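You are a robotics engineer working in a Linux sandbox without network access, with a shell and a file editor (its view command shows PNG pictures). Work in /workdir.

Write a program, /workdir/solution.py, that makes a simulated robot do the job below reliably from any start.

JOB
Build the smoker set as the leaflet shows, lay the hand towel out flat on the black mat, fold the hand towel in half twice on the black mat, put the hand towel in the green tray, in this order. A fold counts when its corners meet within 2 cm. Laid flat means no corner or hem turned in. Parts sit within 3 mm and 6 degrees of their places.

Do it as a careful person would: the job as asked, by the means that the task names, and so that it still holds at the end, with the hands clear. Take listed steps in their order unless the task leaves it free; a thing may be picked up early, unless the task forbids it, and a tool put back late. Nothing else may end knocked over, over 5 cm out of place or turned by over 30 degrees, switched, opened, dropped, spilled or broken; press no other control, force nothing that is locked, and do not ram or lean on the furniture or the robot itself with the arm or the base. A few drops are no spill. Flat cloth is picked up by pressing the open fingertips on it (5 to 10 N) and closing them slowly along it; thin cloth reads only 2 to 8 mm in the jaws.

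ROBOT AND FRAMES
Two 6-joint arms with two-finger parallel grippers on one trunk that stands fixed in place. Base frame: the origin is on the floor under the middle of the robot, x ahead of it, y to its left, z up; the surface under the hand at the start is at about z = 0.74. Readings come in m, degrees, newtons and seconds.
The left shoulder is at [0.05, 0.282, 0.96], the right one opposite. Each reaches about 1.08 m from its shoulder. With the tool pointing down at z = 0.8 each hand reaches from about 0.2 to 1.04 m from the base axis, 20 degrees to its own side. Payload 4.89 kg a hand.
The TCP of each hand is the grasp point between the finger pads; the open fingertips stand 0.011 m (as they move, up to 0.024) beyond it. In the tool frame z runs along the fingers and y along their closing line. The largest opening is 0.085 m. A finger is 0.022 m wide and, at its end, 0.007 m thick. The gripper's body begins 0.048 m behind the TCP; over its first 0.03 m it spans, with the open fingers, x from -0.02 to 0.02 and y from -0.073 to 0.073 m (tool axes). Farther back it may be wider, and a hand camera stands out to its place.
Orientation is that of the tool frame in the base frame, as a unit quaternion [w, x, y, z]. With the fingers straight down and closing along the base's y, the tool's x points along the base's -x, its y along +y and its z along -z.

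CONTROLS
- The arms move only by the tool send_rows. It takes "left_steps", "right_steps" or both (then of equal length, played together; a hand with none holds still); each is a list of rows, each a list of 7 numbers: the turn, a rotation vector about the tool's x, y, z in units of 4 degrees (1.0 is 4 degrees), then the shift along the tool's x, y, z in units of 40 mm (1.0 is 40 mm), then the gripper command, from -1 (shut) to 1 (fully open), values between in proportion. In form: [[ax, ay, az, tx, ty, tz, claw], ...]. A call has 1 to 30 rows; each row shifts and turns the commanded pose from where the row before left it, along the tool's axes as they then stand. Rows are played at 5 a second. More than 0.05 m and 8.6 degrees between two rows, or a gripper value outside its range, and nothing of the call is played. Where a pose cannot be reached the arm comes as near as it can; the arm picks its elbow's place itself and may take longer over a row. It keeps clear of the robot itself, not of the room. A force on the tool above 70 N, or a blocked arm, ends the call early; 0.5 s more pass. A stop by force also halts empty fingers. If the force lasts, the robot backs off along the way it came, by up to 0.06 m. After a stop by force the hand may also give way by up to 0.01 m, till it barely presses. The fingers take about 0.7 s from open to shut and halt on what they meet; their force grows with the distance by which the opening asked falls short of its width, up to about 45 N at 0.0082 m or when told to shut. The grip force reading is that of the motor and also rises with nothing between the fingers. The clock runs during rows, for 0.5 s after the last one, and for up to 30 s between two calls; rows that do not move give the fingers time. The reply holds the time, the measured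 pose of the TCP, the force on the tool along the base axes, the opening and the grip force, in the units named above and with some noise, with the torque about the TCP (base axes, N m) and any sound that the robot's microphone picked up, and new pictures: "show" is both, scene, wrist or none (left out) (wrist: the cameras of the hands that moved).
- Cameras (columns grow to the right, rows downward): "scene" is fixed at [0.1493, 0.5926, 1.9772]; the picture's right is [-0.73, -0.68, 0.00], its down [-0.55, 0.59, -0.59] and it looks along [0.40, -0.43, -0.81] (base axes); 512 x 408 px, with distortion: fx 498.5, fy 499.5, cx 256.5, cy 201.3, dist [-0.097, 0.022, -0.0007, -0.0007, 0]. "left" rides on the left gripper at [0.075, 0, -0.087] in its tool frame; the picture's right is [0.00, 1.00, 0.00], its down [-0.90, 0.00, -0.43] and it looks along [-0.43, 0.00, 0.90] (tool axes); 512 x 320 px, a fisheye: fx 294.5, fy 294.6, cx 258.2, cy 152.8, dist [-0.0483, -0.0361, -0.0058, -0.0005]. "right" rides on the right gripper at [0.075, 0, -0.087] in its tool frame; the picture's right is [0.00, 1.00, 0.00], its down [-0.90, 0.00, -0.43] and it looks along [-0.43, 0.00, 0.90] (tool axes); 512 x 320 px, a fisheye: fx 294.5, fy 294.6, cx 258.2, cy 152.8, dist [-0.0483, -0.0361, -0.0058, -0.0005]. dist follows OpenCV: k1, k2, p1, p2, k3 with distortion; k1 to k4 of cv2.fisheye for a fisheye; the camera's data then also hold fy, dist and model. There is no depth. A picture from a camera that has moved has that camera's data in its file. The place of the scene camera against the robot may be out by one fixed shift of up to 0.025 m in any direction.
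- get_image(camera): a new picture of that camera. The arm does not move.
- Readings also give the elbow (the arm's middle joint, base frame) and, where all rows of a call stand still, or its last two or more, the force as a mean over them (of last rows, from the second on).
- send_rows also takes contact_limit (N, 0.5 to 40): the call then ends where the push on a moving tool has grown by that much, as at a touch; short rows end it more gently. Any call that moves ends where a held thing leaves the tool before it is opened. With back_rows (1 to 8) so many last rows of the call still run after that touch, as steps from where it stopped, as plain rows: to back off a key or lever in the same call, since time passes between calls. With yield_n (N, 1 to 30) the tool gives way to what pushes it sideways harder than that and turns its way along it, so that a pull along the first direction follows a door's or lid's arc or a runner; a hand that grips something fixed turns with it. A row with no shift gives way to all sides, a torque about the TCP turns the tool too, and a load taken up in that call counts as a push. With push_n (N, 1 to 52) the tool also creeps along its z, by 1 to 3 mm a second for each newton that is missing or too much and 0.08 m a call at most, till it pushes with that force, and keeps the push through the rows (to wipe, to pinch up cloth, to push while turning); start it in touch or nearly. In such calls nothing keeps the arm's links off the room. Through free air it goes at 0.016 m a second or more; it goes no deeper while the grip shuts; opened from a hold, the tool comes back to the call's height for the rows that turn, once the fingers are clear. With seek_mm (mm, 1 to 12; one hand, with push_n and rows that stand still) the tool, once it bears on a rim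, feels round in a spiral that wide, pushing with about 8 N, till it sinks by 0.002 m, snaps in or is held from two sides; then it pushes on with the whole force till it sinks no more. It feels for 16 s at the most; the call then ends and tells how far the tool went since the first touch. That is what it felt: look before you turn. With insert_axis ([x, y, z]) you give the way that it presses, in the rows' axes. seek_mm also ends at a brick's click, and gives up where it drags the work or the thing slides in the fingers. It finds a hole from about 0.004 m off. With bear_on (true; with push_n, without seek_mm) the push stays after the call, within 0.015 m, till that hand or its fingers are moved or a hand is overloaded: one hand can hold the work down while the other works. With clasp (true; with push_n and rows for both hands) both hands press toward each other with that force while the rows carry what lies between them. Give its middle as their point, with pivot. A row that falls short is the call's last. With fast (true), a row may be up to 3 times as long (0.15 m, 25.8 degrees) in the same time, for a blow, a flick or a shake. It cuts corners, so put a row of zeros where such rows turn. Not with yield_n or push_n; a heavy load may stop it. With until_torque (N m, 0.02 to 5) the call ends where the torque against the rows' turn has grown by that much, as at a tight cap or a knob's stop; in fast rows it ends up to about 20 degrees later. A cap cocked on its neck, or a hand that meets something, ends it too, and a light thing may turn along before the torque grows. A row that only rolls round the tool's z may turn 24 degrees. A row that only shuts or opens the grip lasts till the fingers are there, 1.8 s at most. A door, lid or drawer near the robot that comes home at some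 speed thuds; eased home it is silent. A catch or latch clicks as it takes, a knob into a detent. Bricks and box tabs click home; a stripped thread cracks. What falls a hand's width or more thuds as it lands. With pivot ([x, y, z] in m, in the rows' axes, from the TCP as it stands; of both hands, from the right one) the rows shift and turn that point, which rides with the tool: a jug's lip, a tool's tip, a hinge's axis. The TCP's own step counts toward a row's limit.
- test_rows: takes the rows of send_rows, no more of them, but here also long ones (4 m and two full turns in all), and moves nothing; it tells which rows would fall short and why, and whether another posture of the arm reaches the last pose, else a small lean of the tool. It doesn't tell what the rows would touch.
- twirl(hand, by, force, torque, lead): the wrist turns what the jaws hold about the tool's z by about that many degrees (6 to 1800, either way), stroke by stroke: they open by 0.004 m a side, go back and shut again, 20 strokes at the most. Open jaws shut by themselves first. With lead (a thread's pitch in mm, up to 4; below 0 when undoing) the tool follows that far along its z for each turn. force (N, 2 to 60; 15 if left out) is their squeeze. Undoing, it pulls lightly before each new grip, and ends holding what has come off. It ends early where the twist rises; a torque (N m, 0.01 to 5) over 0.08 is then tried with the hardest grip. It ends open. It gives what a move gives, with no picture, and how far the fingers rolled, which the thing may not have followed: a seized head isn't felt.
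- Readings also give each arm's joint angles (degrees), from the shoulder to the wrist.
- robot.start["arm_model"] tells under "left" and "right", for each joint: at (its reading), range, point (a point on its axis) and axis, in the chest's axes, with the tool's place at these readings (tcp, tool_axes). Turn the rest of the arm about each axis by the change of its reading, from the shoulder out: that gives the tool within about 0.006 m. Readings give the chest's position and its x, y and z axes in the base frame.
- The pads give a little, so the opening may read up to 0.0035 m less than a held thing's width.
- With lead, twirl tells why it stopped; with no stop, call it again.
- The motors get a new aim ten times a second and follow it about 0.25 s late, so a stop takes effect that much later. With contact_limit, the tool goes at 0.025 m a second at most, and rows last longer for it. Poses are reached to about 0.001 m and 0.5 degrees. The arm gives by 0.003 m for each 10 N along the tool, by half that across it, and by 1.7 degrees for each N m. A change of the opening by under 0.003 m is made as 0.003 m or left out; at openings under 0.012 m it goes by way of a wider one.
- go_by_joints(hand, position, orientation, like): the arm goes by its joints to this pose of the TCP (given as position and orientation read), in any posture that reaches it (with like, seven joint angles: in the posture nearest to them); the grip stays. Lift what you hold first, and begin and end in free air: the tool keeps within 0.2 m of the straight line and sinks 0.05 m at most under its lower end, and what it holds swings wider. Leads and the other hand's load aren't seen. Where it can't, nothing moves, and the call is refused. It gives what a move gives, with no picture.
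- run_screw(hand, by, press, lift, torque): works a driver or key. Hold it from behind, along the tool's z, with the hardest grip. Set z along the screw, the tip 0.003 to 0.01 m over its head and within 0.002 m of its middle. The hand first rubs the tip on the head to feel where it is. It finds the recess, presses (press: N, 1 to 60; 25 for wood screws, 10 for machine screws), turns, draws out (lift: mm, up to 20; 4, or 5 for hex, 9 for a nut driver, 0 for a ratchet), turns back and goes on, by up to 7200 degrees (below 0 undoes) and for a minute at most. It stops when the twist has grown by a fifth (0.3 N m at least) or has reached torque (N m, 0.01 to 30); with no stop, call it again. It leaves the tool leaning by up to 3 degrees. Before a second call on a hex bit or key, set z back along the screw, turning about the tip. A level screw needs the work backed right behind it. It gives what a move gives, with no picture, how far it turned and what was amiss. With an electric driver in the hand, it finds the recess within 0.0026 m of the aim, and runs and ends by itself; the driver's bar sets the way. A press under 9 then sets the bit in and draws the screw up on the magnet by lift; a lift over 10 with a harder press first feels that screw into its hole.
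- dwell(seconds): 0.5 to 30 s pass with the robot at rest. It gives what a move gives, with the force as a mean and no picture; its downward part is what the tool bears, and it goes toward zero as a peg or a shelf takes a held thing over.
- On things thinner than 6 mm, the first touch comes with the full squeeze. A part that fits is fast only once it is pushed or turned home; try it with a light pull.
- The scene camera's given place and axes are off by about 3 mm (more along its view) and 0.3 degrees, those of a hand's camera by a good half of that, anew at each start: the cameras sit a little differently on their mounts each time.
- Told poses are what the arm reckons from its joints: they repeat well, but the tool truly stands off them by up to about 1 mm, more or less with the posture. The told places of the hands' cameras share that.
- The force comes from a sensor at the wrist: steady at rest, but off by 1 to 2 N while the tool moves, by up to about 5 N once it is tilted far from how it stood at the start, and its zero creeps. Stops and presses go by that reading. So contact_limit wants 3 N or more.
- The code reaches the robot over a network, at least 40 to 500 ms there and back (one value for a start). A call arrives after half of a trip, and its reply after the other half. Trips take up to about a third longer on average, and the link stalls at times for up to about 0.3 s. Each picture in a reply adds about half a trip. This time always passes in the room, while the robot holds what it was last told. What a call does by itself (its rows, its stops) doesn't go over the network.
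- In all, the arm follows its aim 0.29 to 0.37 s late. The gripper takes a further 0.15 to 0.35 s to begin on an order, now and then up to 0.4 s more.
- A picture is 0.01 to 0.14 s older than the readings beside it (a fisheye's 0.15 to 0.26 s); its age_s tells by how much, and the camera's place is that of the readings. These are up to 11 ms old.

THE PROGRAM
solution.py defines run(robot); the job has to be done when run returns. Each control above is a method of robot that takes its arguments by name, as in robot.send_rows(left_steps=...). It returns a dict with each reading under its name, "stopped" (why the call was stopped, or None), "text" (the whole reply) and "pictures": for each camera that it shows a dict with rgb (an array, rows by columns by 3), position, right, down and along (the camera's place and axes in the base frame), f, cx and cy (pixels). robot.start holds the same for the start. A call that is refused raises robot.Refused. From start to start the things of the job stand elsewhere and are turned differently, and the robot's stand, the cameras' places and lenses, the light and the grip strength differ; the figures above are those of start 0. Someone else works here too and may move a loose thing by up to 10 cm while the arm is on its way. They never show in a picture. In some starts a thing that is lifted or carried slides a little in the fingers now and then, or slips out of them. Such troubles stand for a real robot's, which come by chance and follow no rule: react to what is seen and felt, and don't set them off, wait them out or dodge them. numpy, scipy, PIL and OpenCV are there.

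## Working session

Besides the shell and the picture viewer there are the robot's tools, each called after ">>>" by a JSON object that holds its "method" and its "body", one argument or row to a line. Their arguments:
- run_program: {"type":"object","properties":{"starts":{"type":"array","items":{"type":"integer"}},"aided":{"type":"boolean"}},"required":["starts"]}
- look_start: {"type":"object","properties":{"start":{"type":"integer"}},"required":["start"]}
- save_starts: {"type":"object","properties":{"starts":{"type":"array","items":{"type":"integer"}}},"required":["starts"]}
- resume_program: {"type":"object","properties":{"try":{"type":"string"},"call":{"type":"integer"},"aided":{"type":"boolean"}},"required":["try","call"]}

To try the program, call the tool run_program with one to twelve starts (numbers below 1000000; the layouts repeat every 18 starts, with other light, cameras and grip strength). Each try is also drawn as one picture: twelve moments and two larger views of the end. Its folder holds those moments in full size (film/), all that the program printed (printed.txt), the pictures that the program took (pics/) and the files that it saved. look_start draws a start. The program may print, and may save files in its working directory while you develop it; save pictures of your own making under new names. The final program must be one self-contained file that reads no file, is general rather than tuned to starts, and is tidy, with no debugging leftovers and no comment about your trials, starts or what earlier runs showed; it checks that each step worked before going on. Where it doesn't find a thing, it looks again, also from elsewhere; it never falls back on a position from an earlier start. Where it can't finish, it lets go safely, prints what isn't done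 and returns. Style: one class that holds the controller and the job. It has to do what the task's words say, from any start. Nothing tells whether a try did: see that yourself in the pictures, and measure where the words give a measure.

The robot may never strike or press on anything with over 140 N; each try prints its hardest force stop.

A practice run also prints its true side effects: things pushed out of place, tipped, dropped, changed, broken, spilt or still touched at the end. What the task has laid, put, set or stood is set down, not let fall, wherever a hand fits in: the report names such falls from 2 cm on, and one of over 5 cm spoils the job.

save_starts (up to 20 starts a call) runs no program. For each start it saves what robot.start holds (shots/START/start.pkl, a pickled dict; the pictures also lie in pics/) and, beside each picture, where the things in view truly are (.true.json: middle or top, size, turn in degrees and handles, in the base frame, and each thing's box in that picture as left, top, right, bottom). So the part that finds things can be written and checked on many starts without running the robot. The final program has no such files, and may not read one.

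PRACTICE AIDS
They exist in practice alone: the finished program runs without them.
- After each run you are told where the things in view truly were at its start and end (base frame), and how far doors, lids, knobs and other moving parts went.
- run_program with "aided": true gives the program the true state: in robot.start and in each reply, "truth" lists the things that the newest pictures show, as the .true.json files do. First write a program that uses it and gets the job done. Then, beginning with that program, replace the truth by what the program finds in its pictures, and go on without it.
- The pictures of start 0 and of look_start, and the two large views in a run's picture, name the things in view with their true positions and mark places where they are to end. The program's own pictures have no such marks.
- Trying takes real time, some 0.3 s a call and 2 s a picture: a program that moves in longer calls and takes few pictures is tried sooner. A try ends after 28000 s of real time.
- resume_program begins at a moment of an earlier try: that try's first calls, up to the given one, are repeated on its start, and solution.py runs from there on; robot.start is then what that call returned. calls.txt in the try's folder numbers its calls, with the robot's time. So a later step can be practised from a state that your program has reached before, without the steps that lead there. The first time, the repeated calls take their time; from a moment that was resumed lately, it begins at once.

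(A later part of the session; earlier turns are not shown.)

>>> {"method": "run_program", "body": {
  "starts": [0,1,4,5,8,10,11,12,13,14,15,17],
  "aided": true
}}

```text
start 0: the program ran to its end; ended at 206 s after 102 calls; force stops 2, the hardest at 76 N; side effects: sm stone is still touched; sm glass is still touched; picture: runs/009_start0/film.png
truly, at the start (base frame, m): slate serving board middle [0.844, -0.32, 0.747], turned -100.0 degrees; copper coaster middle [0.674, -0.216, 0.748], turned 95.0 degrees; small whisky glass middle [0.725, -0.334, 0.78], turned -87.0 degrees; grey chilling stone middle [0.605, -0.462, 0.752], turned -10.0 degrees; oak smoker top middle [0.637, -0.341, 0.759], turned -89.0 degrees; steel chip basket middle [0.73, -0.151, 0.751], turned -5.0 degrees; walnut smoker lid middle [0.593, -0.198, 0.757], turned 5.0 degrees; red oak chip tin middle [0.673, -0.575, 0.763], turned 80.0 degrees; blue almond dish middle [0.702, -0.472, 0.754], turned -74.0 degrees; hand towel middle [0.672, 0.35, 0.757], its own corners [[0.653, 0.395, 0.743], [0.581, 0.327, 0.745], [0.612, 0.242, 0.75], [0.725, 0.366, 0.769]], 41% lying open; black mat top [0.755, 0.045, 0.742], turned -90.0 degrees; tray top [0.905, 0.388, 0.744], turned -88.0 degrees; green tray middle [0.905, 0.388, 0.75], turned -88.0 degrees
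truly, at the end (base frame, m): slate serving board middle [0.844, -0.32, 0.747], turned -100.0 degrees; copper coaster middle [0.843, -0.321, 0.756], turned 85.0 degrees; small whisky glass middle [0.65, -0.345, 0.817], turned -84.0 degrees; grey chilling stone middle [0.649, -0.345, 0.815], turned -10.0 degrees; oak smoker top middle [0.619, -0.338, 0.759], turned -89.0 degrees; steel chip basket middle [0.73, -0.151, 0.751], turned -5.0 degrees; walnut smoker lid middle [0.593, -0.198, 0.757], turned 5.0 degrees; red oak chip tin middle [0.673, -0.575, 0.763], turned 80.0 degrees; blue almond dish middle [0.702, -0.472, 0.754], turned -74.0 degrees; hand towel middle [0.672, 0.35, 0.757], its own corners [[0.653, 0.395, 0.743], [0.581, 0.327, 0.745], [0.612, 0.242, 0.75], [0.725, 0.366, 0.769]], 41% lying open; black mat top [0.755, 0.045, 0.742], turned -90.0 degrees; tray top [0.905, 0.388, 0.744], turned -88.0 degrees; pink gift box inner wall middle [0.74, -0.771, 0.741], turned to -0.0 degrees (shut 90.0, open 0.0)
truly, parts that move: pink gift box inner wall turns from 90 (shut) to 0 (open) degrees: -0 at the start, -0 to -0 on the way, -0 at the end; pink gift box wall top turns from 90 (shut) to 0 (open) degrees: -0 at the start, -0 to -0 on the way, -0 at the end; pink gift box right front ear turns from 90 (shut) to 0 (open) degrees: -0 at the start, -0 to -0 on the way, -0 at the end; pink gift box front wall turns from 90 (shut) to 0 (open) degrees: -0 at the start, -0 to -0 on the way, -0 at the end
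()
    ~~~~~~~~~~~~~~^^
  File "/workdir/main.py", line 861, in build_smoker
    self.place_part(name)
    ~~~~~~~~~~~~~~~^^^^^^
  File "/workdir/main.py", line 850, in place_part
    raise RuntimeError(f"the {name} could not be set in its place")
RuntimeError: the top could not be set in its place

start 1: the program ran to its end; ended at 203 s after 112 calls; force stops 2, the hardest at 86 N; side effects: sm stone is still touched; sm glass is still touched; picture: runs/009_start1/film.png
truly, at the start (base frame, m): slate serving board middle [0.715, -0.29, 0.747], turned -90.0 degrees; copper coaster middle [0.554, -0.232, 0.748], turned -7.0 degrees; small whisky glass middle [0.595, -0.525, 0.78], turned 121.0 degrees; grey chilling stone middle [0.455, -0.248, 0.752], turned -104.0 degrees; oak smoker top middle [0.506, -0.389, 0.759], turned 176.0 degrees; steel chip basket middle [0.62, -0.174, 0.751], turned 91.0 degrees; walnut smoker lid middle [0.468, -0.184, 0.757], turned -123.0 degrees; red oak chip tin middle [0.624, -0.397, 0.763], turned 145.0 degrees; blue almond dish middle [0.467, -0.538, 0.754], turned -152.0 degrees; hand towel middle [0.52, 0.378, 0.757], its own corners [[0.501, 0.424, 0.743], [0.434, 0.347, 0.746], [0.456, 0.289, 0.754], [0.533, 0.421, 0.775]], 35% lying open; black mat top [0.605, 0.045, 0.742], turned -90.0 degrees; tray top [0.798, 0.36, 0.744], turned -81.0 degrees; green tray middle [0.798, 0.36, 0.75], turned -81.0 degrees; leaflet middle [0.874, -0.03, 0.873], turned -90.0 degrees
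truly, at the end (base frame, m): slate serving board middle [0.715, -0.29, 0.747], turned -90.0 degrees; copper coaster middle [0.715, -0.291, 0.756], turned -3.0 degrees; small whisky glass middle [0.506, -0.389, 0.819], turned 140.0 degrees; grey chilling stone middle [0.506, -0.389, 0.817], turned 170.0 degrees; oak smoker top middle [0.491, -0.385, 0.759], turned 177.0 degrees; steel chip basket middle [0.62, -0.174, 0.751], turned 91.0 degrees; walnut smoker lid middle [0.468, -0.184, 0.757], turned -123.0 degrees; red oak chip tin middle [0.624, -0.397, 0.763], turned 145.0 degrees; blue almond dish middle [0.467, -0.538, 0.754], turned -152.0 degrees; hand towel middle [0.52, 0.378, 0.757], its own corners [[0.501, 0.424, 0.743], [0.434, 0.347, 0.746], [0.456, 0.289, 0.754], [0.533, 0.421, 0.775]], 35% lying open; black mat top [0.605, 0.045, 0.742], turned -90.0 degrees; tray top [0.798, 0.36, 0.744], turned -81.0 degrees; pink gift box inner wall middle [0.59, -0.771, 0.741], turned to -0.0 degrees (shut 90.0, open 0.0); green tray middle [0.798, 0.36, 0.75], turned -81.0 degrees; pink gift box wall top middle [0.59, -0.8, 0.741], turned to -0.0 degrees (shut 90.0, open 0.0)
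truly, parts that move: pink gift box inner wall turns from 90 (shut) to 0 (open) degrees: -0 at the start, -0 to -0 on the way, -0 at the end; pink gift box wall top turns from 90 (shut) to 0 (open) degrees: -0 at the start, -0 to -0 on the way, -0 at the end; pink gift box front wall turns from 90 (shut) to 0 (open) degrees: -0 at the start, -0 to -0 on the way, -0 at the end; pink gift box left front ear turns from 90 (shut) to 0 (open) degrees: -0 at the start, -0 to -0 on the way, -0 at the end
()
    ~~~~~~~~~~~~~~^^
  File "/workdir/main.py", line 861, in build_smoker
    self.place_part(name)
    ~~~~~~~~~~~~~~~^^^^^^
  File "/workdir/main.py", line 850, in place_part
    raise RuntimeError(f"the {name} could not be set in its place")
RuntimeError: the top could not be set in its place

start 4: the program ran to its end; ended at 253 s after 125 calls; force stops 0; side effects: none; picture: runs/009_start4/film.png
truly, at the start (base frame, m): slate serving board middle [0.785, -0.069, 0.749], turned -90.0 degrees; copper coaster middle [0.617, -0.142, 0.748], turned 33.0 degrees; small whisky glass middle [0.593, -0.475, 0.78], turned -13.0 degrees; grey chilling stone middle [0.691, -0.111, 0.752], turned 100.0 degrees; oak smoker top middle [0.589, -0.272, 0.759], turned 49.0 degrees; steel chip basket middle [0.538, -0.082, 0.751], turned -166.0 degrees; walnut smoker lid middle [0.81, -0.243, 0.757], turned -149.0 degrees; red oak chip tin middle [0.695, -0.406, 0.763], turned -150.0 degrees; blue almond dish middle [0.896, -0.296, 0.754], turned 30.0 degrees; hand towel middle [0.614, 0.477, 0.757], its own corners [[0.578, 0.515, 0.743], [0.543, 0.418, 0.746], [0.585, 0.372, 0.759], [0.614, 0.525, 0.771]], 36% lying open; black mat top [0.705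, 0.145, 0.742], turned -90.0 degrees; tray top [0.864, 0.478, 0.744], turned -81.0 degrees; green tray middle [0.864, 0.478, 0.75], turned -81.0 degrees
truly, at the end (base frame, m): slate serving board middle [0.785, -0.069, 0.749], turned -90.0 degrees; copper coaster middle [0.787, -0.068, 0.758], turned 44.0 degrees; small whisky glass middle [0.787, -0.069, 0.794], turned 31.0 degrees; grey chilling stone middle [0.783, -0.07, 0.778], turned 98.0 degrees; oak smoker top middle [0.787, -0.069, 0.845], turned 70.0 degrees; steel chip basket middle [0.786, -0.068, 0.863], turned -166.0 degrees; walnut smoker lid middle [0.786, -0.069, 0.881], turned -179.0 degrees; red oak chip tin middle [0.784, -0.151, 0.772], turned -80.0 degrees; blue almond dish middle [0.784, 0.013, 0.765], turned -40.0 degrees; hand towel middle [0.614, 0.477, 0.757], its own corners [[0.578, 0.515, 0.743], [0.543, 0.418, 0.746], [0.585, 0.372, 0.759], [0.614, 0.525, 0.771]], 36% lying open; black mat top [0.705, 0.145, 0.742], turned -90.0 degrees; tray top [0.864, 0.478, 0.744], turned -81.0 degrees; pink gift box inner wall middle [0.69, -0.671, 0.741], turned to -0.0 degrees (shut 90.0, open 0.0); pink gift box right front ear middle [0.587, -0.731, 0.741], turned to -0.0 degrees (shut 90.0, open 0.0)
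truly, parts that move: pink gift box inner wall turns from 90 (shut) to 0 (open) degrees: -0 at the start, -0 to -0 on the way, -0 at the end; pink gift box wall top turns from 90 (shut) to 0 (open) degrees: -0 at the start, -0 to -0 on the way, -0 at the end; pink gift box right front ear turns from 90 (shut) to 0 (open) degrees: -0 at the start, -0 to -0 on the way, -0 at the end; pink gift box front wall turns from 90 (shut) to 0 (open) degrees: -0 at the start, -0 to -0 on the way, -0 at the end; pink gift box left front ear turns from 90 (shut) to 0 (open) degrees: -0 at the start, -0 to -0 on the way, -0 at the end

start 5: the program ran to its end; ended at 98 s after 59 calls; force stops 0; side effects: none; picture: runs/009_start5/film.png
truly, at the start (base frame, m): slate serving board middle [0.878, -0.271, 0.747], turned 176.0 degrees; copper coaster middle [0.653, -0.49, 0.748], turned -102.0 degrees; small whisky glass middle [0.667, -0.308, 0.78], turned -58.0 degrees; grey chilling stone middle [0.668, -0.154, 0.752], turned 57.0 degrees; oak smoker top middle [0.524, -0.256, 0.759], turned -106.0 degrees; steel chip basket middle [0.521, -0.162, 0.751], turned -16.0 degrees; walnut smoker lid middle [0.696, -0.221, 0.757], turned -175.0 degrees; red oak chip tin middle [0.562, -0.353, 0.763], turned 97.0 degrees; blue almond dish middle [0.535, -0.502, 0.754], turned -54.0 degrees; hand towel middle [0.575, 0.369, 0.759], its own corners [[0.541, 0.411, 0.743], [0.504, 0.304, 0.745], [0.534, 0.269, 0.767], [0.71, 0.448, 0.743]], 41% lying open; black mat top [0.655, 0.095, 0.742], turned -90.0 degrees; tray top [0.857, 0.421, 0.744], turned -79.0 degrees; green tray middle [0.857, 0.421, 0.75], turned -79.0 degrees
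truly, at the end (base frame, m): slate serving board middle [0.878, -0.271, 0.747], turned 176.0 degrees; copper coaster middle [0.878, -0.272, 0.756], turned -82.0 degrees; small whisky glass middle [0.655, -0.386, 0.768], turned -16.0 degrees; grey chilling stone middle [0.668, -0.154, 0.752], turned 57.0 degrees; oak smoker top middle [0.524, -0.256, 0.759], turned -106.0 degrees; steel chip basket middle [0.521, -0.162, 0.751], turned -16.0 degrees; walnut smoker lid middle [0.696, -0.221, 0.757], turned -175.0 degrees; red oak chip tin middle [0.562, -0.353, 0.763], turned 97.0 degrees; blue almond dish middle [0.535, -0.502, 0.754], turned -54.0 degrees; hand towel middle [0.575, 0.369, 0.759], its own corners [[0.541, 0.411, 0.743], [0.504, 0.304, 0.745], [0.534, 0.269, 0.767], [0.71, 0.448, 0.743]], 41% lying open; black mat top [0.655, 0.095, 0.742], turned -90.0 degrees; tray top [0.857, 0.421, 0.744], turned -79.0 degrees; leaflet middle [0.921, 0.023, 0.873], turned -90.0 degrees
truly, parts that move: pink gift box inner wall turns from 90 (shut) to 0 (open) degrees: -0 at the start, -0 to -0 on the way, -0 at the end; pink gift box wall top turns from 90 (shut) to 0 (open) degrees: -0 at the start, -0 to -0 on the way, -0 at the end; pink gift box front wall turns from 90 (shut) to 0 (open) degrees: -0 at the start, -0 to -0 on the way, -0 at the end; pink gift box left front ear turns from 90 (shut) to 0 (open) degrees: -0 at the start, -0 to -0 on the way, -0 at the end

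    ~~~~~~~~~~~~~~^^
  File "/workdir/main.py", line 861, in build_smoker
    self.place_part(name)
    ~~~~~~~~~~~~~~~^^^^^^
  File "/workdir/main.py", line 850, in place_part
    raise RuntimeError(f"the {name} could not be set in its place")
RuntimeError: the glass could not be set in its place

start 8: the program ran to its end; ended at 284 s after 155 calls; force stops 0; side effects: none; picture: runs/009_start8/film.png
truly, at the start (base frame, m): slate serving board middle [0.704, -0.176, 0.749], turned 96.0 degrees; copper coaster middle [0.573, -0.208, 0.748], turned 89.0 degrees; small whisky glass middle [0.478, -0.148, 0.78], turned 54.0 degrees; grey chilling stone middle [0.637, -0.403, 0.752], turned 1.0 degrees; oak smoker top middle [0.474, -0.269, 0.759], turned -80.0 degrees; steel chip basket middle [0.598, -0.322, 0.751], turned 105.0 degrees; walnut smoker lid middle [0.74, -0.378, 0.757], turned -24.0 degrees; red oak chip tin middle [0.561, -0.407, 0.763], turned -37.0 degrees; blue almond dish middle [0.446, -0.413, 0.754], turned 43.0 degrees; hand towel middle [0.529, 0.44, 0.758], its own corners [[0.492, 0.495, 0.743], [0.465, 0.381, 0.746], [0.482, 0.342, 0.749], [0.544, 0.464, 0.762]], 38% lying open; black mat top [0.605, 0.095, 0.742], turned -90.0 degrees; tray top [0.786, 0.426, 0.744], turned -89.0 degrees; green tray middle [0.786, 0.426, 0.75], turned -89.0 degrees; leaflet middle [0.874, 0.02, 0.873], turned -90.0 degrees
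truly, at the end (base frame, m): slate serving board middle [0.704, -0.176, 0.749], turned 96.0 degrees; copper coaster middle [0.703, -0.177, 0.757], turned 87.0 degrees; small whisky glass middle [0.703, -0.177, 0.793], turned 37.0 degrees; grey chilling stone middle [0.698, -0.176, 0.777], turned 2.0 degrees; oak smoker top middle [0.698, -0.178, 0.85], turned -66.0 degrees; steel chip basket middle [0.702, -0.178, 0.868], turned 80.0 degrees; walnut smoker lid middle [0.706, -0.178, 0.885], turned -6.0 degrees; red oak chip tin middle [0.712, -0.258, 0.772], turned 46.0 degrees; blue almond dish middle [0.697, -0.096, 0.764], turned -10.0 degrees; hand towel middle [0.529, 0.44, 0.758], its own corners [[0.492, 0.495, 0.743], [0.465, 0.381, 0.746], [0.482, 0.342, 0.749], [0.544, 0.464, 0.762]], 38% lying open; black mat top [0.605, 0.095, 0.742], turned -90.0 degrees; tray top [0.786, 0.426, 0.744], turned -89.0 degrees; green tray middle [0.786, 0.426, 0.75], turned -89.0 degrees; pink gift box inner wall middle [0.59, -0.721, 0.741], turned to -0.0 degrees (shut 90.0, open 0.0)
truly, parts that move: pink gift box inner wall turns from 90 (shut) to 0 (open) degrees: -0 at the start, -0 to -0 on the way, -0 at the end; pink gift box left front ear turns from 90 (shut) to 0 (open) degrees: -0 at the start, -0 to -0 on the way, -0 at the end; pink gift box front wall turns from 90 (shut) to 0 (open) degrees: -0 at the start, -0 to -0 on the way, -0 at the end; pink gift box wall top turns from 90 (shut) to 0 (open) degrees: -0 at the start, -0 to -0 on the way, -0 at the end; pink gift box right front ear turns from 90 (shut) to 0 (open) degrees: -0 at the start, -0 to -0 on the way, -0 at the end

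start 10: the program ran to its end; ended at 251 s after 132 calls; force stops 0; side effects: none; picture: runs/009_start10/film.png
truly, at the start (base frame, m): slate serving board middle [0.765, -0.371, 0.747], turned -8.0 degrees; copper coaster middle [0.716, -0.515, 0.748], turned 155.0 degrees; small whisky glass middle [0.59, -0.609, 0.78], turned 153.0 degrees; grey chilling stone middle [0.476, -0.317, 0.752], turned 0.0 degrees; oak smoker top middle [0.484, -0.387, 0.759], turned -10.0 degrees; steel chip basket middle [0.721, -0.22, 0.751], turned 45.0 degrees; walnut smoker lid middle [0.501, -0.48, 0.757], turned 171.0 degrees; red oak chip tin middle [0.59, -0.246, 0.763], turned -22.0 degrees; blue almond dish middle [0.582, -0.471, 0.754], turned 29.0 degrees; hand towel middle [0.524, 0.324, 0.757], its own corners [[0.517, 0.374, 0.743], [0.431, 0.309, 0.746], [0.433, 0.258, 0.75], [0.575, 0.325, 0.768]], 39% lying open; black mat top [0.605, -0.005, 0.742], turned -90.0 degrees; tray top [0.764, 0.328, 0.744], turned -96.0 degrees; leaflet middle [0.874, -0.08, 0.873], turned -90.0 degrees; green tray middle [0.764, 0.328, 0.75], turned -96.0 degrees
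truly, at the end (base frame, m): slate serving board middle [0.765, -0.371, 0.747], turned -8.0 degrees; copper coaster middle [0.765, -0.371, 0.756], turned 164.0 degrees; small whisky glass middle [0.765, -0.37, 0.792], turned 173.0 degrees; grey chilling stone middle [0.764, -0.37, 0.776], turned 99.0 degrees; oak smoker top middle [0.766, -0.37, 0.843], turned -10.0 degrees; steel chip basket middle [0.766, -0.369, 0.861], turned 25.0 degrees; walnut smoker lid middle [0.766, -0.37, 0.879], turned -169.0 degrees; red oak chip tin middle [0.846, -0.383, 0.771], turned 128.0 degrees; blue almond dish middle [0.687, -0.359, 0.765], turned 29.0 degrees; hand towel middle [0.524, 0.324, 0.757], its own corners [[0.517, 0.374, 0.743], [0.431, 0.309, 0.746], [0.433, 0.258, 0.75], [0.575, 0.325, 0.768]], 39% lying open; black mat top [0.605, -0.005, 0.742], turned -90.0 degrees; tray top [0.764, 0.328, 0.744], turned -96.0 degrees; green tray middle [0.764, 0.328, 0.75], turned -96.0 degrees
truly, parts that move: pink gift box inner wall turns from 90 (shut) to 0 (open) degrees: -0 at the start, -0 to -0 on the way, -0 at the end; pink gift box wall top turns from 90 (shut) to 0 (open) degrees: -0 at the start, -0 to -0 on the way, -0 at the end; pink gift box left front ear turns from 90 (shut) to 0 (open) degrees: -0 at the start, -0 to -0 on the way, -0 at the end; pink gift box front wall turns from 90 (shut) to 0 (open) degrees: -0 at the start, -0 to -0 on the way, -0 at the end; pink gift box right front ear turns from 90 (shut) to 0 (open) degrees: -0 at the start, -0 to -0 on the way, -0 at the end

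start 11: the program ran to its end; ended at 170 s after 84 calls; force stops 2, the hardest at 72 N; side effects: sm stone is still touched; sm glass is still touched; picture: runs/009_start11/film.png
truly, at the start (base frame, m): slate serving board middle [0.798, -0.356, 0.747], turned -91.0 degrees; copper coaster middle [0.694, -0.453, 0.748], turned -166.0 degrees; small whisky glass middle [0.65, -0.225, 0.78], turned 82.0 degrees; grey chilling stone middle [0.524, -0.204, 0.752], turned -21.0 degrees; oak smoker top middle [0.687, -0.355, 0.759], turned 78.0 degrees; steel chip basket middle [0.732, -0.199, 0.751], turned -128.0 degrees; walnut smoker lid middle [0.594, -0.31, 0.757], turned 152.0 degrees; red oak chip tin middle [0.609, -0.509, 0.763], turned -56.0 degrees; blue almond dish middle [0.703, -0.596, 0.754], turned 30.0 degrees; hand towel middle [0.622, 0.328, 0.757], its own corners [[0.588, 0.371, 0.743], [0.549, 0.275, 0.745], [0.602, 0.21, 0.76], [0.622, 0.375, 0.769]], 38% lying open; black mat top [0.705, -0.005, 0.742], turned -90.0 degrees; tray top [0.907, 0.307, 0.744], turned -84.0 degrees
truly, at the end (base frame, m): slate serving board middle [0.798, -0.356, 0.747], turned -91.0 degrees; copper coaster middle [0.797, -0.357, 0.756], turned 134.0 degrees; small whisky glass middle [0.702, -0.357, 0.818], turned 52.0 degrees; grey chilling stone middle [0.702, -0.357, 0.815], turned -10.0 degrees; oak smoker top middle [0.672, -0.35, 0.759], turned 78.0 degrees; steel chip basket middle [0.732, -0.199, 0.751], turned -128.0 degrees; walnut smoker lid middle [0.594, -0.31, 0.757], turned 152.0 degrees; red oak chip tin middle [0.609, -0.509, 0.763], turned -56.0 degrees; blue almond dish middle [0.703, -0.596, 0.754],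 turned 30.0 degrees; hand towel middle [0.622, 0.328, 0.757], its own corners [[0.588, 0.371, 0.743], [0.549, 0.275, 0.745], [0.602, 0.21, 0.76], [0.622, 0.375, 0.769]], 38% lying open; black mat top [0.705, -0.005, 0.742], turned -90.0 degrees; tray top [0.907, 0.307, 0.744], turned -84.0 degrees; leaflet middle [0.974, -0.08, 0.873], turned -90.0 degrees
truly, parts that move: pink gift box inner wall turns from 90 (shut) to 0 (open) degrees: -0 at the start, -0 to -0 on the way, -0 at the end; pink gift box wall top turns from 90 (shut) to 0 (open) degrees: -0 at the start, -0 to -0 on the way, -0 at the end; pink gift box front wall turns from 90 (shut) to 0 (open) degrees: -0 at the start, -0 to -0 on the way, -0 at the end
()
    ~~~~~~~~~~~~~~^^
  File "/workdir/main.py", line 861, in build_smoker
    self.place_part(name)
    ~~~~~~~~~~~~~~~^^^^^^
  File "/workdir/main.py", line 850, in place_part
    raise RuntimeError(f"the {name} could not be set in its place")
RuntimeError: the top could not be set in its place

start 12: the program ran to its end; ended at 168 s after 84 calls; force stops 2, the hardest at 80 N; side effects: sm stone is still touched; sm glass is still touched; picture: runs/009_start12/film.png
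truly, at the start (base frame, m): slate serving board middle [0.884, -0.352, 0.747], turned -159.0 degrees; copper coaster middle [0.628, -0.497, 0.748], turned -176.0 degrees; small whisky glass middle [0.69, -0.285, 0.78], turned -88.0 degrees; grey chilling stone middle [0.664, -0.197, 0.752], turned -123.0 degrees; oak smoker top middle [0.552, -0.388, 0.759], turned 113.0 degrees; steel chip basket middle [0.576, -0.203, 0.751], turned 143.0 degrees; walnut smoker lid middle [0.565, -0.289, 0.757], turned -20.0 degrees; red oak chip tin middle [0.504, -0.503, 0.763], turned 85.0 degrees; blue almond dish middle [0.753, -0.5, 0.754], turned -118.0 degrees; hand towel middle [0.592, 0.36, 0.757], its own corners [[0.569, 0.405, 0.743], [0.505, 0.326, 0.746], [0.531, 0.271, 0.76], [0.604, 0.407, 0.764]], 36% lying open; black mat top [0.655, 0.045, 0.742], turned -90.0 degrees; tray top [0.841, 0.362, 0.744], turned -107.0 degrees; green tray middle [0.841, 0.362, 0.75], turned -107.0 degrees
truly, at the end (base frame, m): slate serving board middle [0.884, -0.352, 0.747], turned -159.0 degrees; copper coaster middle [0.884, -0.351, 0.756], turned -155.0 degrees; small whisky glass middle [0.568, -0.39, 0.818], turned -118.0 degrees; grey chilling stone middle [0.569, -0.39, 0.816], turned -100.0 degrees; oak smoker top middle [0.538, -0.385, 0.76], turned 112.0 degrees; steel chip basket middle [0.576, -0.203, 0.751], turned 143.0 degrees; walnut smoker lid middle [0.565, -0.289, 0.757], turned -20.0 degrees; red oak chip tin middle [0.504, -0.503, 0.763], turned 85.0 degrees; blue almond dish middle [0.753, -0.5, 0.754], turned -118.0 degrees; hand towel middle [0.592, 0.36, 0.757], its own corners [[0.569, 0.405, 0.743], [0.505, 0.326, 0.746], [0.531, 0.271,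 0.76], [0.604, 0.407, 0.764]], 36% lying open; black mat top [0.655, 0.045, 0.742], turned -90.0 degrees; tray top [0.841, 0.362, 0.744], turned -107.0 degrees; pink gift box inner wall middle [0.64, -0.771, 0.741], turned to -0.0 degrees (shut 90.0, open 0.0); pink gift box wall top middle [0.64, -0.8, 0.741], turned to -0.0 degrees (shut 90.0, open 0.0)
truly, parts that move: pink gift box inner wall turns from 90 (shut) to 0 (open) degrees: -0 at the start, -0 to -0 on the way, -0 at the end; pink gift box wall top turns from 90 (shut) to 0 (open) degrees: -0 at the start, -0 to -0 on the way, -0 at the end; pink gift box front wall turns from 90 (shut) to 0 (open) degrees: -0 at the start, -0 to -0 on the way, -0 at the end; pink gift box right front ear turns from 90 (shut) to 0 (open) degrees: -0 at the start, -0 to -0 on the way, -0 at the end
()
    ~~~~~~~~~~~~~~^^
  File "/workdir/main.py", line 861, in build_smoker
    self.place_part(name)
    ~~~~~~~~~~~~~~~^^^^^^
  File "/workdir/main.py", line 850, in place_part
    raise RuntimeError(f"the {name} could not be set in its place")
RuntimeError: the top could not be set in its place

start 13: the program ran to its end; ended at 168 s after 83 calls; force stops 2, the hardest at 73 N; side effects: sm stone is still touched; sm glass is still touched; picture: runs/009_start13/film.png
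truly, at the start (base frame, m): slate serving board middle [0.815, -0.29, 0.747], turned -90.0 degrees; copper coaster middle [0.673, -0.226, 0.748], turned -164.0 degrees; small whisky glass middle [0.815, -0.493, 0.78], turned 119.0 degrees; grey chilling stone middle [0.716, -0.311, 0.752], turned -93.0 degrees; oak smoker top middle [0.691, -0.537, 0.759], turned -68.0 degrees; steel chip basket middle [0.649, -0.149, 0.751], turned 52.0 degrees; walnut smoker lid middle [0.588, -0.268, 0.757], turned -115.0 degrees; red oak chip tin middle [0.57, -0.359, 0.763], turned -144.0 degrees; blue almond dish middle [0.683, -0.418, 0.754], turned -74.0 degrees; hand towel middle [0.624, 0.362, 0.758], its own corners [[0.601, 0.412, 0.743], [0.537, 0.327, 0.746], [0.565, 0.273, 0.761], [0.639, 0.408, 0.762]], 35% lying open; black mat top [0.705, 0.045, 0.742], turned -90.0 degrees; tray top [0.87, 0.373, 0.744], turned -99.0 degrees
truly, at the end (base frame, m): slate serving board middle [0.815, -0.29, 0.747], turned -90.0 degrees; copper coaster middle [0.815, -0.291, 0.756], turned -154.0 degrees; small whisky glass middle [0.71, -0.543, 0.818], turned 120.0 degrees; grey chilling stone middle [0.708, -0.542, 0.817], turned -110.0 degrees; oak smoker top middle [0.689, -0.536, 0.759], turned -68.0 degrees; steel chip basket middle [0.649, -0.149, 0.751], turned 52.0 degrees; walnut smoker lid middle [0.588, -0.268, 0.757], turned -115.0 degrees; red oak chip tin middle [0.57, -0.359, 0.763], turned -144.0 degrees; blue almond dish middle [0.683, -0.418, 0.754], turned -74.0 degrees; hand towel middle [0.624, 0.362, 0.758], its own corners [[0.601, 0.412, 0.743], [0.537, 0.327, 0.746], [0.565, 0.273, 0.761], [0.639, 0.408, 0.762]], 35% lying open; black mat top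 [0.705, 0.045, 0.742], turned -90.0 degrees; tray top [0.87, 0.373, 0.744], turned -99.0 degrees; pink gift box inner wall middle [0.69, -0.771, 0.741], turned to -0.0 degrees (shut 90.0, open 0.0); pink gift box wall top middle [0.69, -0.8, 0.741], turned to -0.0 degrees (shut 90.0, open 0.0); pink gift box front wall middle [0.69, -0.83, 0.741], turned to -0.0 degrees (shut 90.0, open 0.0); leaflet middle [0.944, -0.76, 0.873], turned -90.0 degrees
truly, parts that move: pink gift box inner wall turns from 90 (shut) to 0 (open) degrees: -0 at the start, -0 to -0 on the way, -0 at the end; pink gift box left front ear turns from 90 (shut) to 0 (open) degrees: -0 at the start, -0 to -0 on the way, -0 at the end; pink gift box wall top turns from 90 (shut) to 0 (open) degrees: -0 at the start, -0 to -0 on the way, -0 at the end; pink gift box front wall turns from 90 (shut) to 0 (open) degrees: -0 at the start, -0 to -0 on the way, -0 at the end
()
    ~~~~~~~~~~~~~~^^
  File "/workdir/main.py", line 861, in build_smoker
    self.place_part(name)
    ~~~~~~~~~~~~~~~^^^^^^
  File "/workdir/main.py", line 850, in place_part
    raise RuntimeError(f"the {name} could not be set in its place")
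RuntimeError: the top could not be set in its place

start 14: the program ran to its end; ended at 151 s after 80 calls; force stops 4, the hardest at 93 N; side effects: sm stone is still touched; sm glass is still touched; picture: runs/009_start14/film.png
truly, at the start (base frame, m): slate serving board middle [0.881, -0.382, 0.747], turned -90.0 degrees; copper coaster middle [0.778, -0.332, 0.748], turned 63.0 degrees; small whisky glass middle [0.7, -0.552, 0.78], turned 53.0 degrees; grey chilling stone middle [0.799, -0.247, 0.753], turned -73.0 degrees; oak smoker top middle [0.736, -0.438, 0.759], turned 116.0 degrees; steel chip basket middle [0.977, -0.433, 0.751], turned 72.0 degrees; walnut smoker lid middle [0.803, -0.567, 0.757], turned -22.0 degrees; red oak chip tin middle [0.638, -0.364, 0.763], turned -102.0 degrees; blue almond dish middle [0.679, -0.278, 0.754], turned -69.0 degrees; hand towel middle [0.72, 0.244, 0.758], its own corners [[0.715, 0.298, 0.743], [0.631, 0.235, 0.745], [0.635, 0.164, 0.753], [0.748, 0.276, 0.783]], 37% lying open; black mat top [0.805, -0.055, 0.742], turned -90.0 degrees; tray top [0.976, 0.28, 0.744], turned -83.0 degrees
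truly, at the end (base frame, m): slate serving board middle [0.881, -0.382, 0.747], turned -90.0 degrees; copper coaster middle [0.886, -0.383, 0.76], turned 53.0 degrees; small whisky glass middle [0.74, -0.437, 0.82], turned 58.0 degrees; grey chilling stone middle [0.737, -0.436, 0.82], turned -99.0 degrees; oak smoker top middle [0.723, -0.434, 0.759], turned 115.0 degrees; steel chip basket middle [0.977, -0.433, 0.751], turned 72.0 degrees; walnut smoker lid middle [0.803, -0.567, 0.757], turned -22.0 degrees; red oak chip tin middle [0.638, -0.364, 0.763], turned -102.0 degrees; blue almond dish middle [0.679, -0.278, 0.754], turned -69.0 degrees; hand towel middle [0.72, 0.244, 0.758], its own corners [[0.715, 0.298, 0.743], [0.631, 0.235, 0.745], [0.635, 0.164, 0.753], [0.748, 0.276, 0.783]], 37% lying open; black mat top [0.805, -0.055, 0.742], turned -90.0 degrees; tray top [0.976, 0.28, 0.744], turned -83.0 degrees
truly, parts that move: pink gift box inner wall turns from 90 (shut) to 0 (open) degrees: -0 at the start, -0 to -0 on the way, -0 at the end; pink gift box wall top turns from 90 (shut) to 0 (open) degrees: -0 at the start, -0 to -0 on the way, -0 at the end; pink gift box right front ear turns from 90 (shut) to 0 (open) degrees: -0 at the start, -0 to -0 on the way, -0 at the end; pink gift box front wall turns from 90 (shut) to 0 (open) degrees: -0 at the start, -0 to -0 on the way, -0 at the end; pink gift box left front ear turns from 90 (shut) to 0 (open) degrees: -0 at the start, -0 to -0 on the way, -0 at the end
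()
    ~~~~~~~~~~~~~~^^
  File "/workdir/main.py", line 861, in build_smoker
    self.place_part(name)
    ~~~~~~~~~~~~~~~^^^^^^
  File "/workdir/main.py", line 850, in place_part
    raise RuntimeError(f"the {name} could not be set in its place")
RuntimeError: the top could not be set in its place

start 15: the program ran to its end; ended at 181 s after 87 calls; force stops 6, the hardest at 98 N; side effects: sm stone is still touched; sm glass is still touched; sm stone does not stay where it was left; picture: runs/009_start15/film.png
truly, at the start (base frame, m): slate serving board middle [0.795, -0.292, 0.747], turned -92.0 degrees; copper coaster middle [0.658, -0.265, 0.748], turned -91.0 degrees; small whisky glass middle [0.697, -0.359, 0.78], turned -95.0 degrees; grey chilling stone middle [0.542, -0.167, 0.752], turned 12.0 degrees; oak smoker top middle [0.597, -0.361, 0.759], turned 136.0 degrees; steel chip basket middle [0.647, -0.187, 0.751], turned -152.0 degrees; walnut smoker lid middle [0.563, -0.242, 0.757], turned 51.0 degrees; red oak chip tin middle [0.573, -0.472, 0.763], turned 51.0 degrees; blue almond dish middle [0.713, -0.497, 0.754], turned 43.0 degrees; hand towel middle [0.624, 0.294, 0.757], its own corners [[0.605, 0.339, 0.743], [0.533, 0.271, 0.745], [0.564, 0.188, 0.751], [0.682, 0.302, 0.77]], 40% lying open; black mat top [0.705, 0.045, 0.742], turned -90.0 degrees; tray top [0.904, 0.358, 0.744], turned -96.0 degrees
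truly, at the end (base frame, m): slate serving board middle [0.795, -0.292, 0.747], turned -92.0 degrees; copper coaster middle [0.807, -0.292, 0.76], turned -60.0 degrees; small whisky glass middle [0.612, -0.364, 0.82], turned -89.0 degrees; grey chilling stone middle [0.608, -0.363, 0.824], turned -100.0 degrees; oak smoker top middle [0.594, -0.361, 0.759], turned 136.0 degrees; steel chip basket middle [0.647, -0.187, 0.751], turned -152.0 degrees; walnut smoker lid middle [0.563, -0.242, 0.757], turned 51.0 degrees; red oak chip tin middle [0.573, -0.472, 0.763], turned 51.0 degrees; blue almond dish middle [0.713, -0.497, 0.754], turned 43.0 degrees; hand towel middle [0.624, 0.294, 0.757], its own corners [[0.605, 0.339, 0.743], [0.533, 0.271, 0.745], [0.564, 0.188, 0.751], [0.682, 0.302, 0.77]], 40% lying open; black mat top [0.705, 0.045, 0.742], turned -90.0 degrees; tray top [0.904, 0.358, 0.744], turned -96.0 degrees; pink gift box inner wall middle [0.69, -0.771, 0.741], turned to -0.0 degrees (shut 90.0, open 0.0)
truly, parts that move: pink gift box inner wall turns from 90 (shut) to 0 (open) degrees: -0 at the start, -0 to -0 on the way, -0 at the end; pink gift box wall top turns from 90 (shut) to 0 (open) degrees: -0 at the start, -0 to -0 on the way, -0 at the end
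()
    ~~~~~~~~~~~~~~^^
  File "/workdir/main.py", line 861, in build_smoker
    self.place_part(name)
    ~~~~~~~~~~~~~~~^^^^^^
  File "/workdir/main.py", line 850, in place_part
    raise RuntimeError(f"the {name} could not be set in its place")
RuntimeError: the top could not be set in its place

start 17: the program ran to its end; ended at 218 s after 102 calls; force stops 2, the hardest at 76 N; side effects: sm stone is still touched; sm glass is still touched; picture: runs/009_start17/film.png
truly, at the start (base frame, m): slate serving board middle [0.865, -0.29, 0.747], turned -90.0 degrees; copper coaster middle [0.726, -0.259, 0.748], turned -129.0 degrees; small whisky glass middle [0.714, -0.156, 0.781], turned 4.0 degrees; grey chilling stone middle [0.783, -0.37, 0.752], turned 7.0 degrees; oak smoker top middle [0.642, -0.547, 0.759], turned -94.0 degrees; steel chip basket middle [0.605, -0.199, 0.751], turned 120.0 degrees; walnut smoker lid middle [0.624, -0.318, 0.757], turned 158.0 degrees; red oak chip tin middle [0.573, -0.453, 0.763], turned 104.0 degrees; blue almond dish middle [0.673, -0.39, 0.754], turned -5.0 degrees; hand towel middle [0.677, 0.328, 0.759], its own corners [[0.643, 0.384, 0.743], [0.618, 0.267, 0.747], [0.636, 0.225, 0.749], [0.682, 0.338, 0.781]], 36% lying open; black mat top [0.755, 0.045, 0.742], turned -90.0 degrees; tray top [0.972, 0.338, 0.744], turned -92.0 degrees
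truly, at the end (base frame, m): slate serving board middle [0.865, -0.29, 0.747], turned -90.0 degrees; copper coaster middle [0.861, -0.289, 0.76], turned -92.0 degrees; small whisky glass middle [0.65, -0.552, 0.819], turned -34.0 degrees; grey chilling stone middle [0.65, -0.551, 0.818], turned -30.0 degrees; oak smoker top middle [0.637, -0.545, 0.759], turned -94.0 degrees; steel chip basket middle [0.605, -0.199, 0.751], turned 120.0 degrees; walnut smoker lid middle [0.624, -0.318, 0.757], turned 158.0 degrees; red oak chip tin middle [0.573, -0.453, 0.763], turned 104.0 degrees; blue almond dish middle [0.673, -0.39, 0.754], turned -5.0 degrees; hand towel middle [0.677, 0.328, 0.759], its own corners [[0.643, 0.384, 0.743], [0.618, 0.267, 0.747], [0.636, 0.225, 0.749], [0.682, 0.338, 0.781]], 36% lying open; black mat top [0.755, 0.045, 0.742], turned -90.0 degrees; tray top [0.972, 0.338, 0.744], turned -92.0 degrees; pink gift box inner wall middle [0.74, -0.771, 0.741], turned to -0.0 degrees (shut 90.0, open 0.0); pink gift box wall top middle [0.74, -0.8, 0.741], turned to -0.0 degrees (shut 90.0, open 0.0); pink gift box right front ear middle [0.637, -0.831, 0.741], turned to -0.0 degrees (shut 90.0, open 0.0); pink gift box front wall middle [0.74, -0.83, 0.741], turned to -0.0 degrees (shut 90.0, open 0.0)
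truly, parts that move: pink gift box inner wall turns from 90 (shut) to 0 (open) degrees: -0 at the start, -0 to -0 on the way, -0 at the end; pink gift box wall top turns from 90 (shut) to 0 (open) degrees: -0 at the start, -0 to -0 on the way, -0 at the end; pink gift box front wall turns from 90 (shut) to 0 (open) degrees: -0 at the start, -0 to -0 on the way, -0 at the end; pink gift box left front ear turns from 90 (shut) to 0 (open) degrees: -0 at the start, -0 to -0 on the way, -0 at the end; pink gift box right front ear turns from 90 (shut) to 0 (open) degrees: -0 at the start, -0 to -0 on the way, -0 at the end
()
    ~~~~~~~~~~~~~~^^
  File "/workdir/main.py", line 861, in build_smoker
    self.place_part(name)
    ~~~~~~~~~~~~~~~^^^^^^
  File "/workdir/main.py", line 850, in place_part
    raise RuntimeError(f"the {name} could not be set in its place")
RuntimeError: the top could not be set in its place
```

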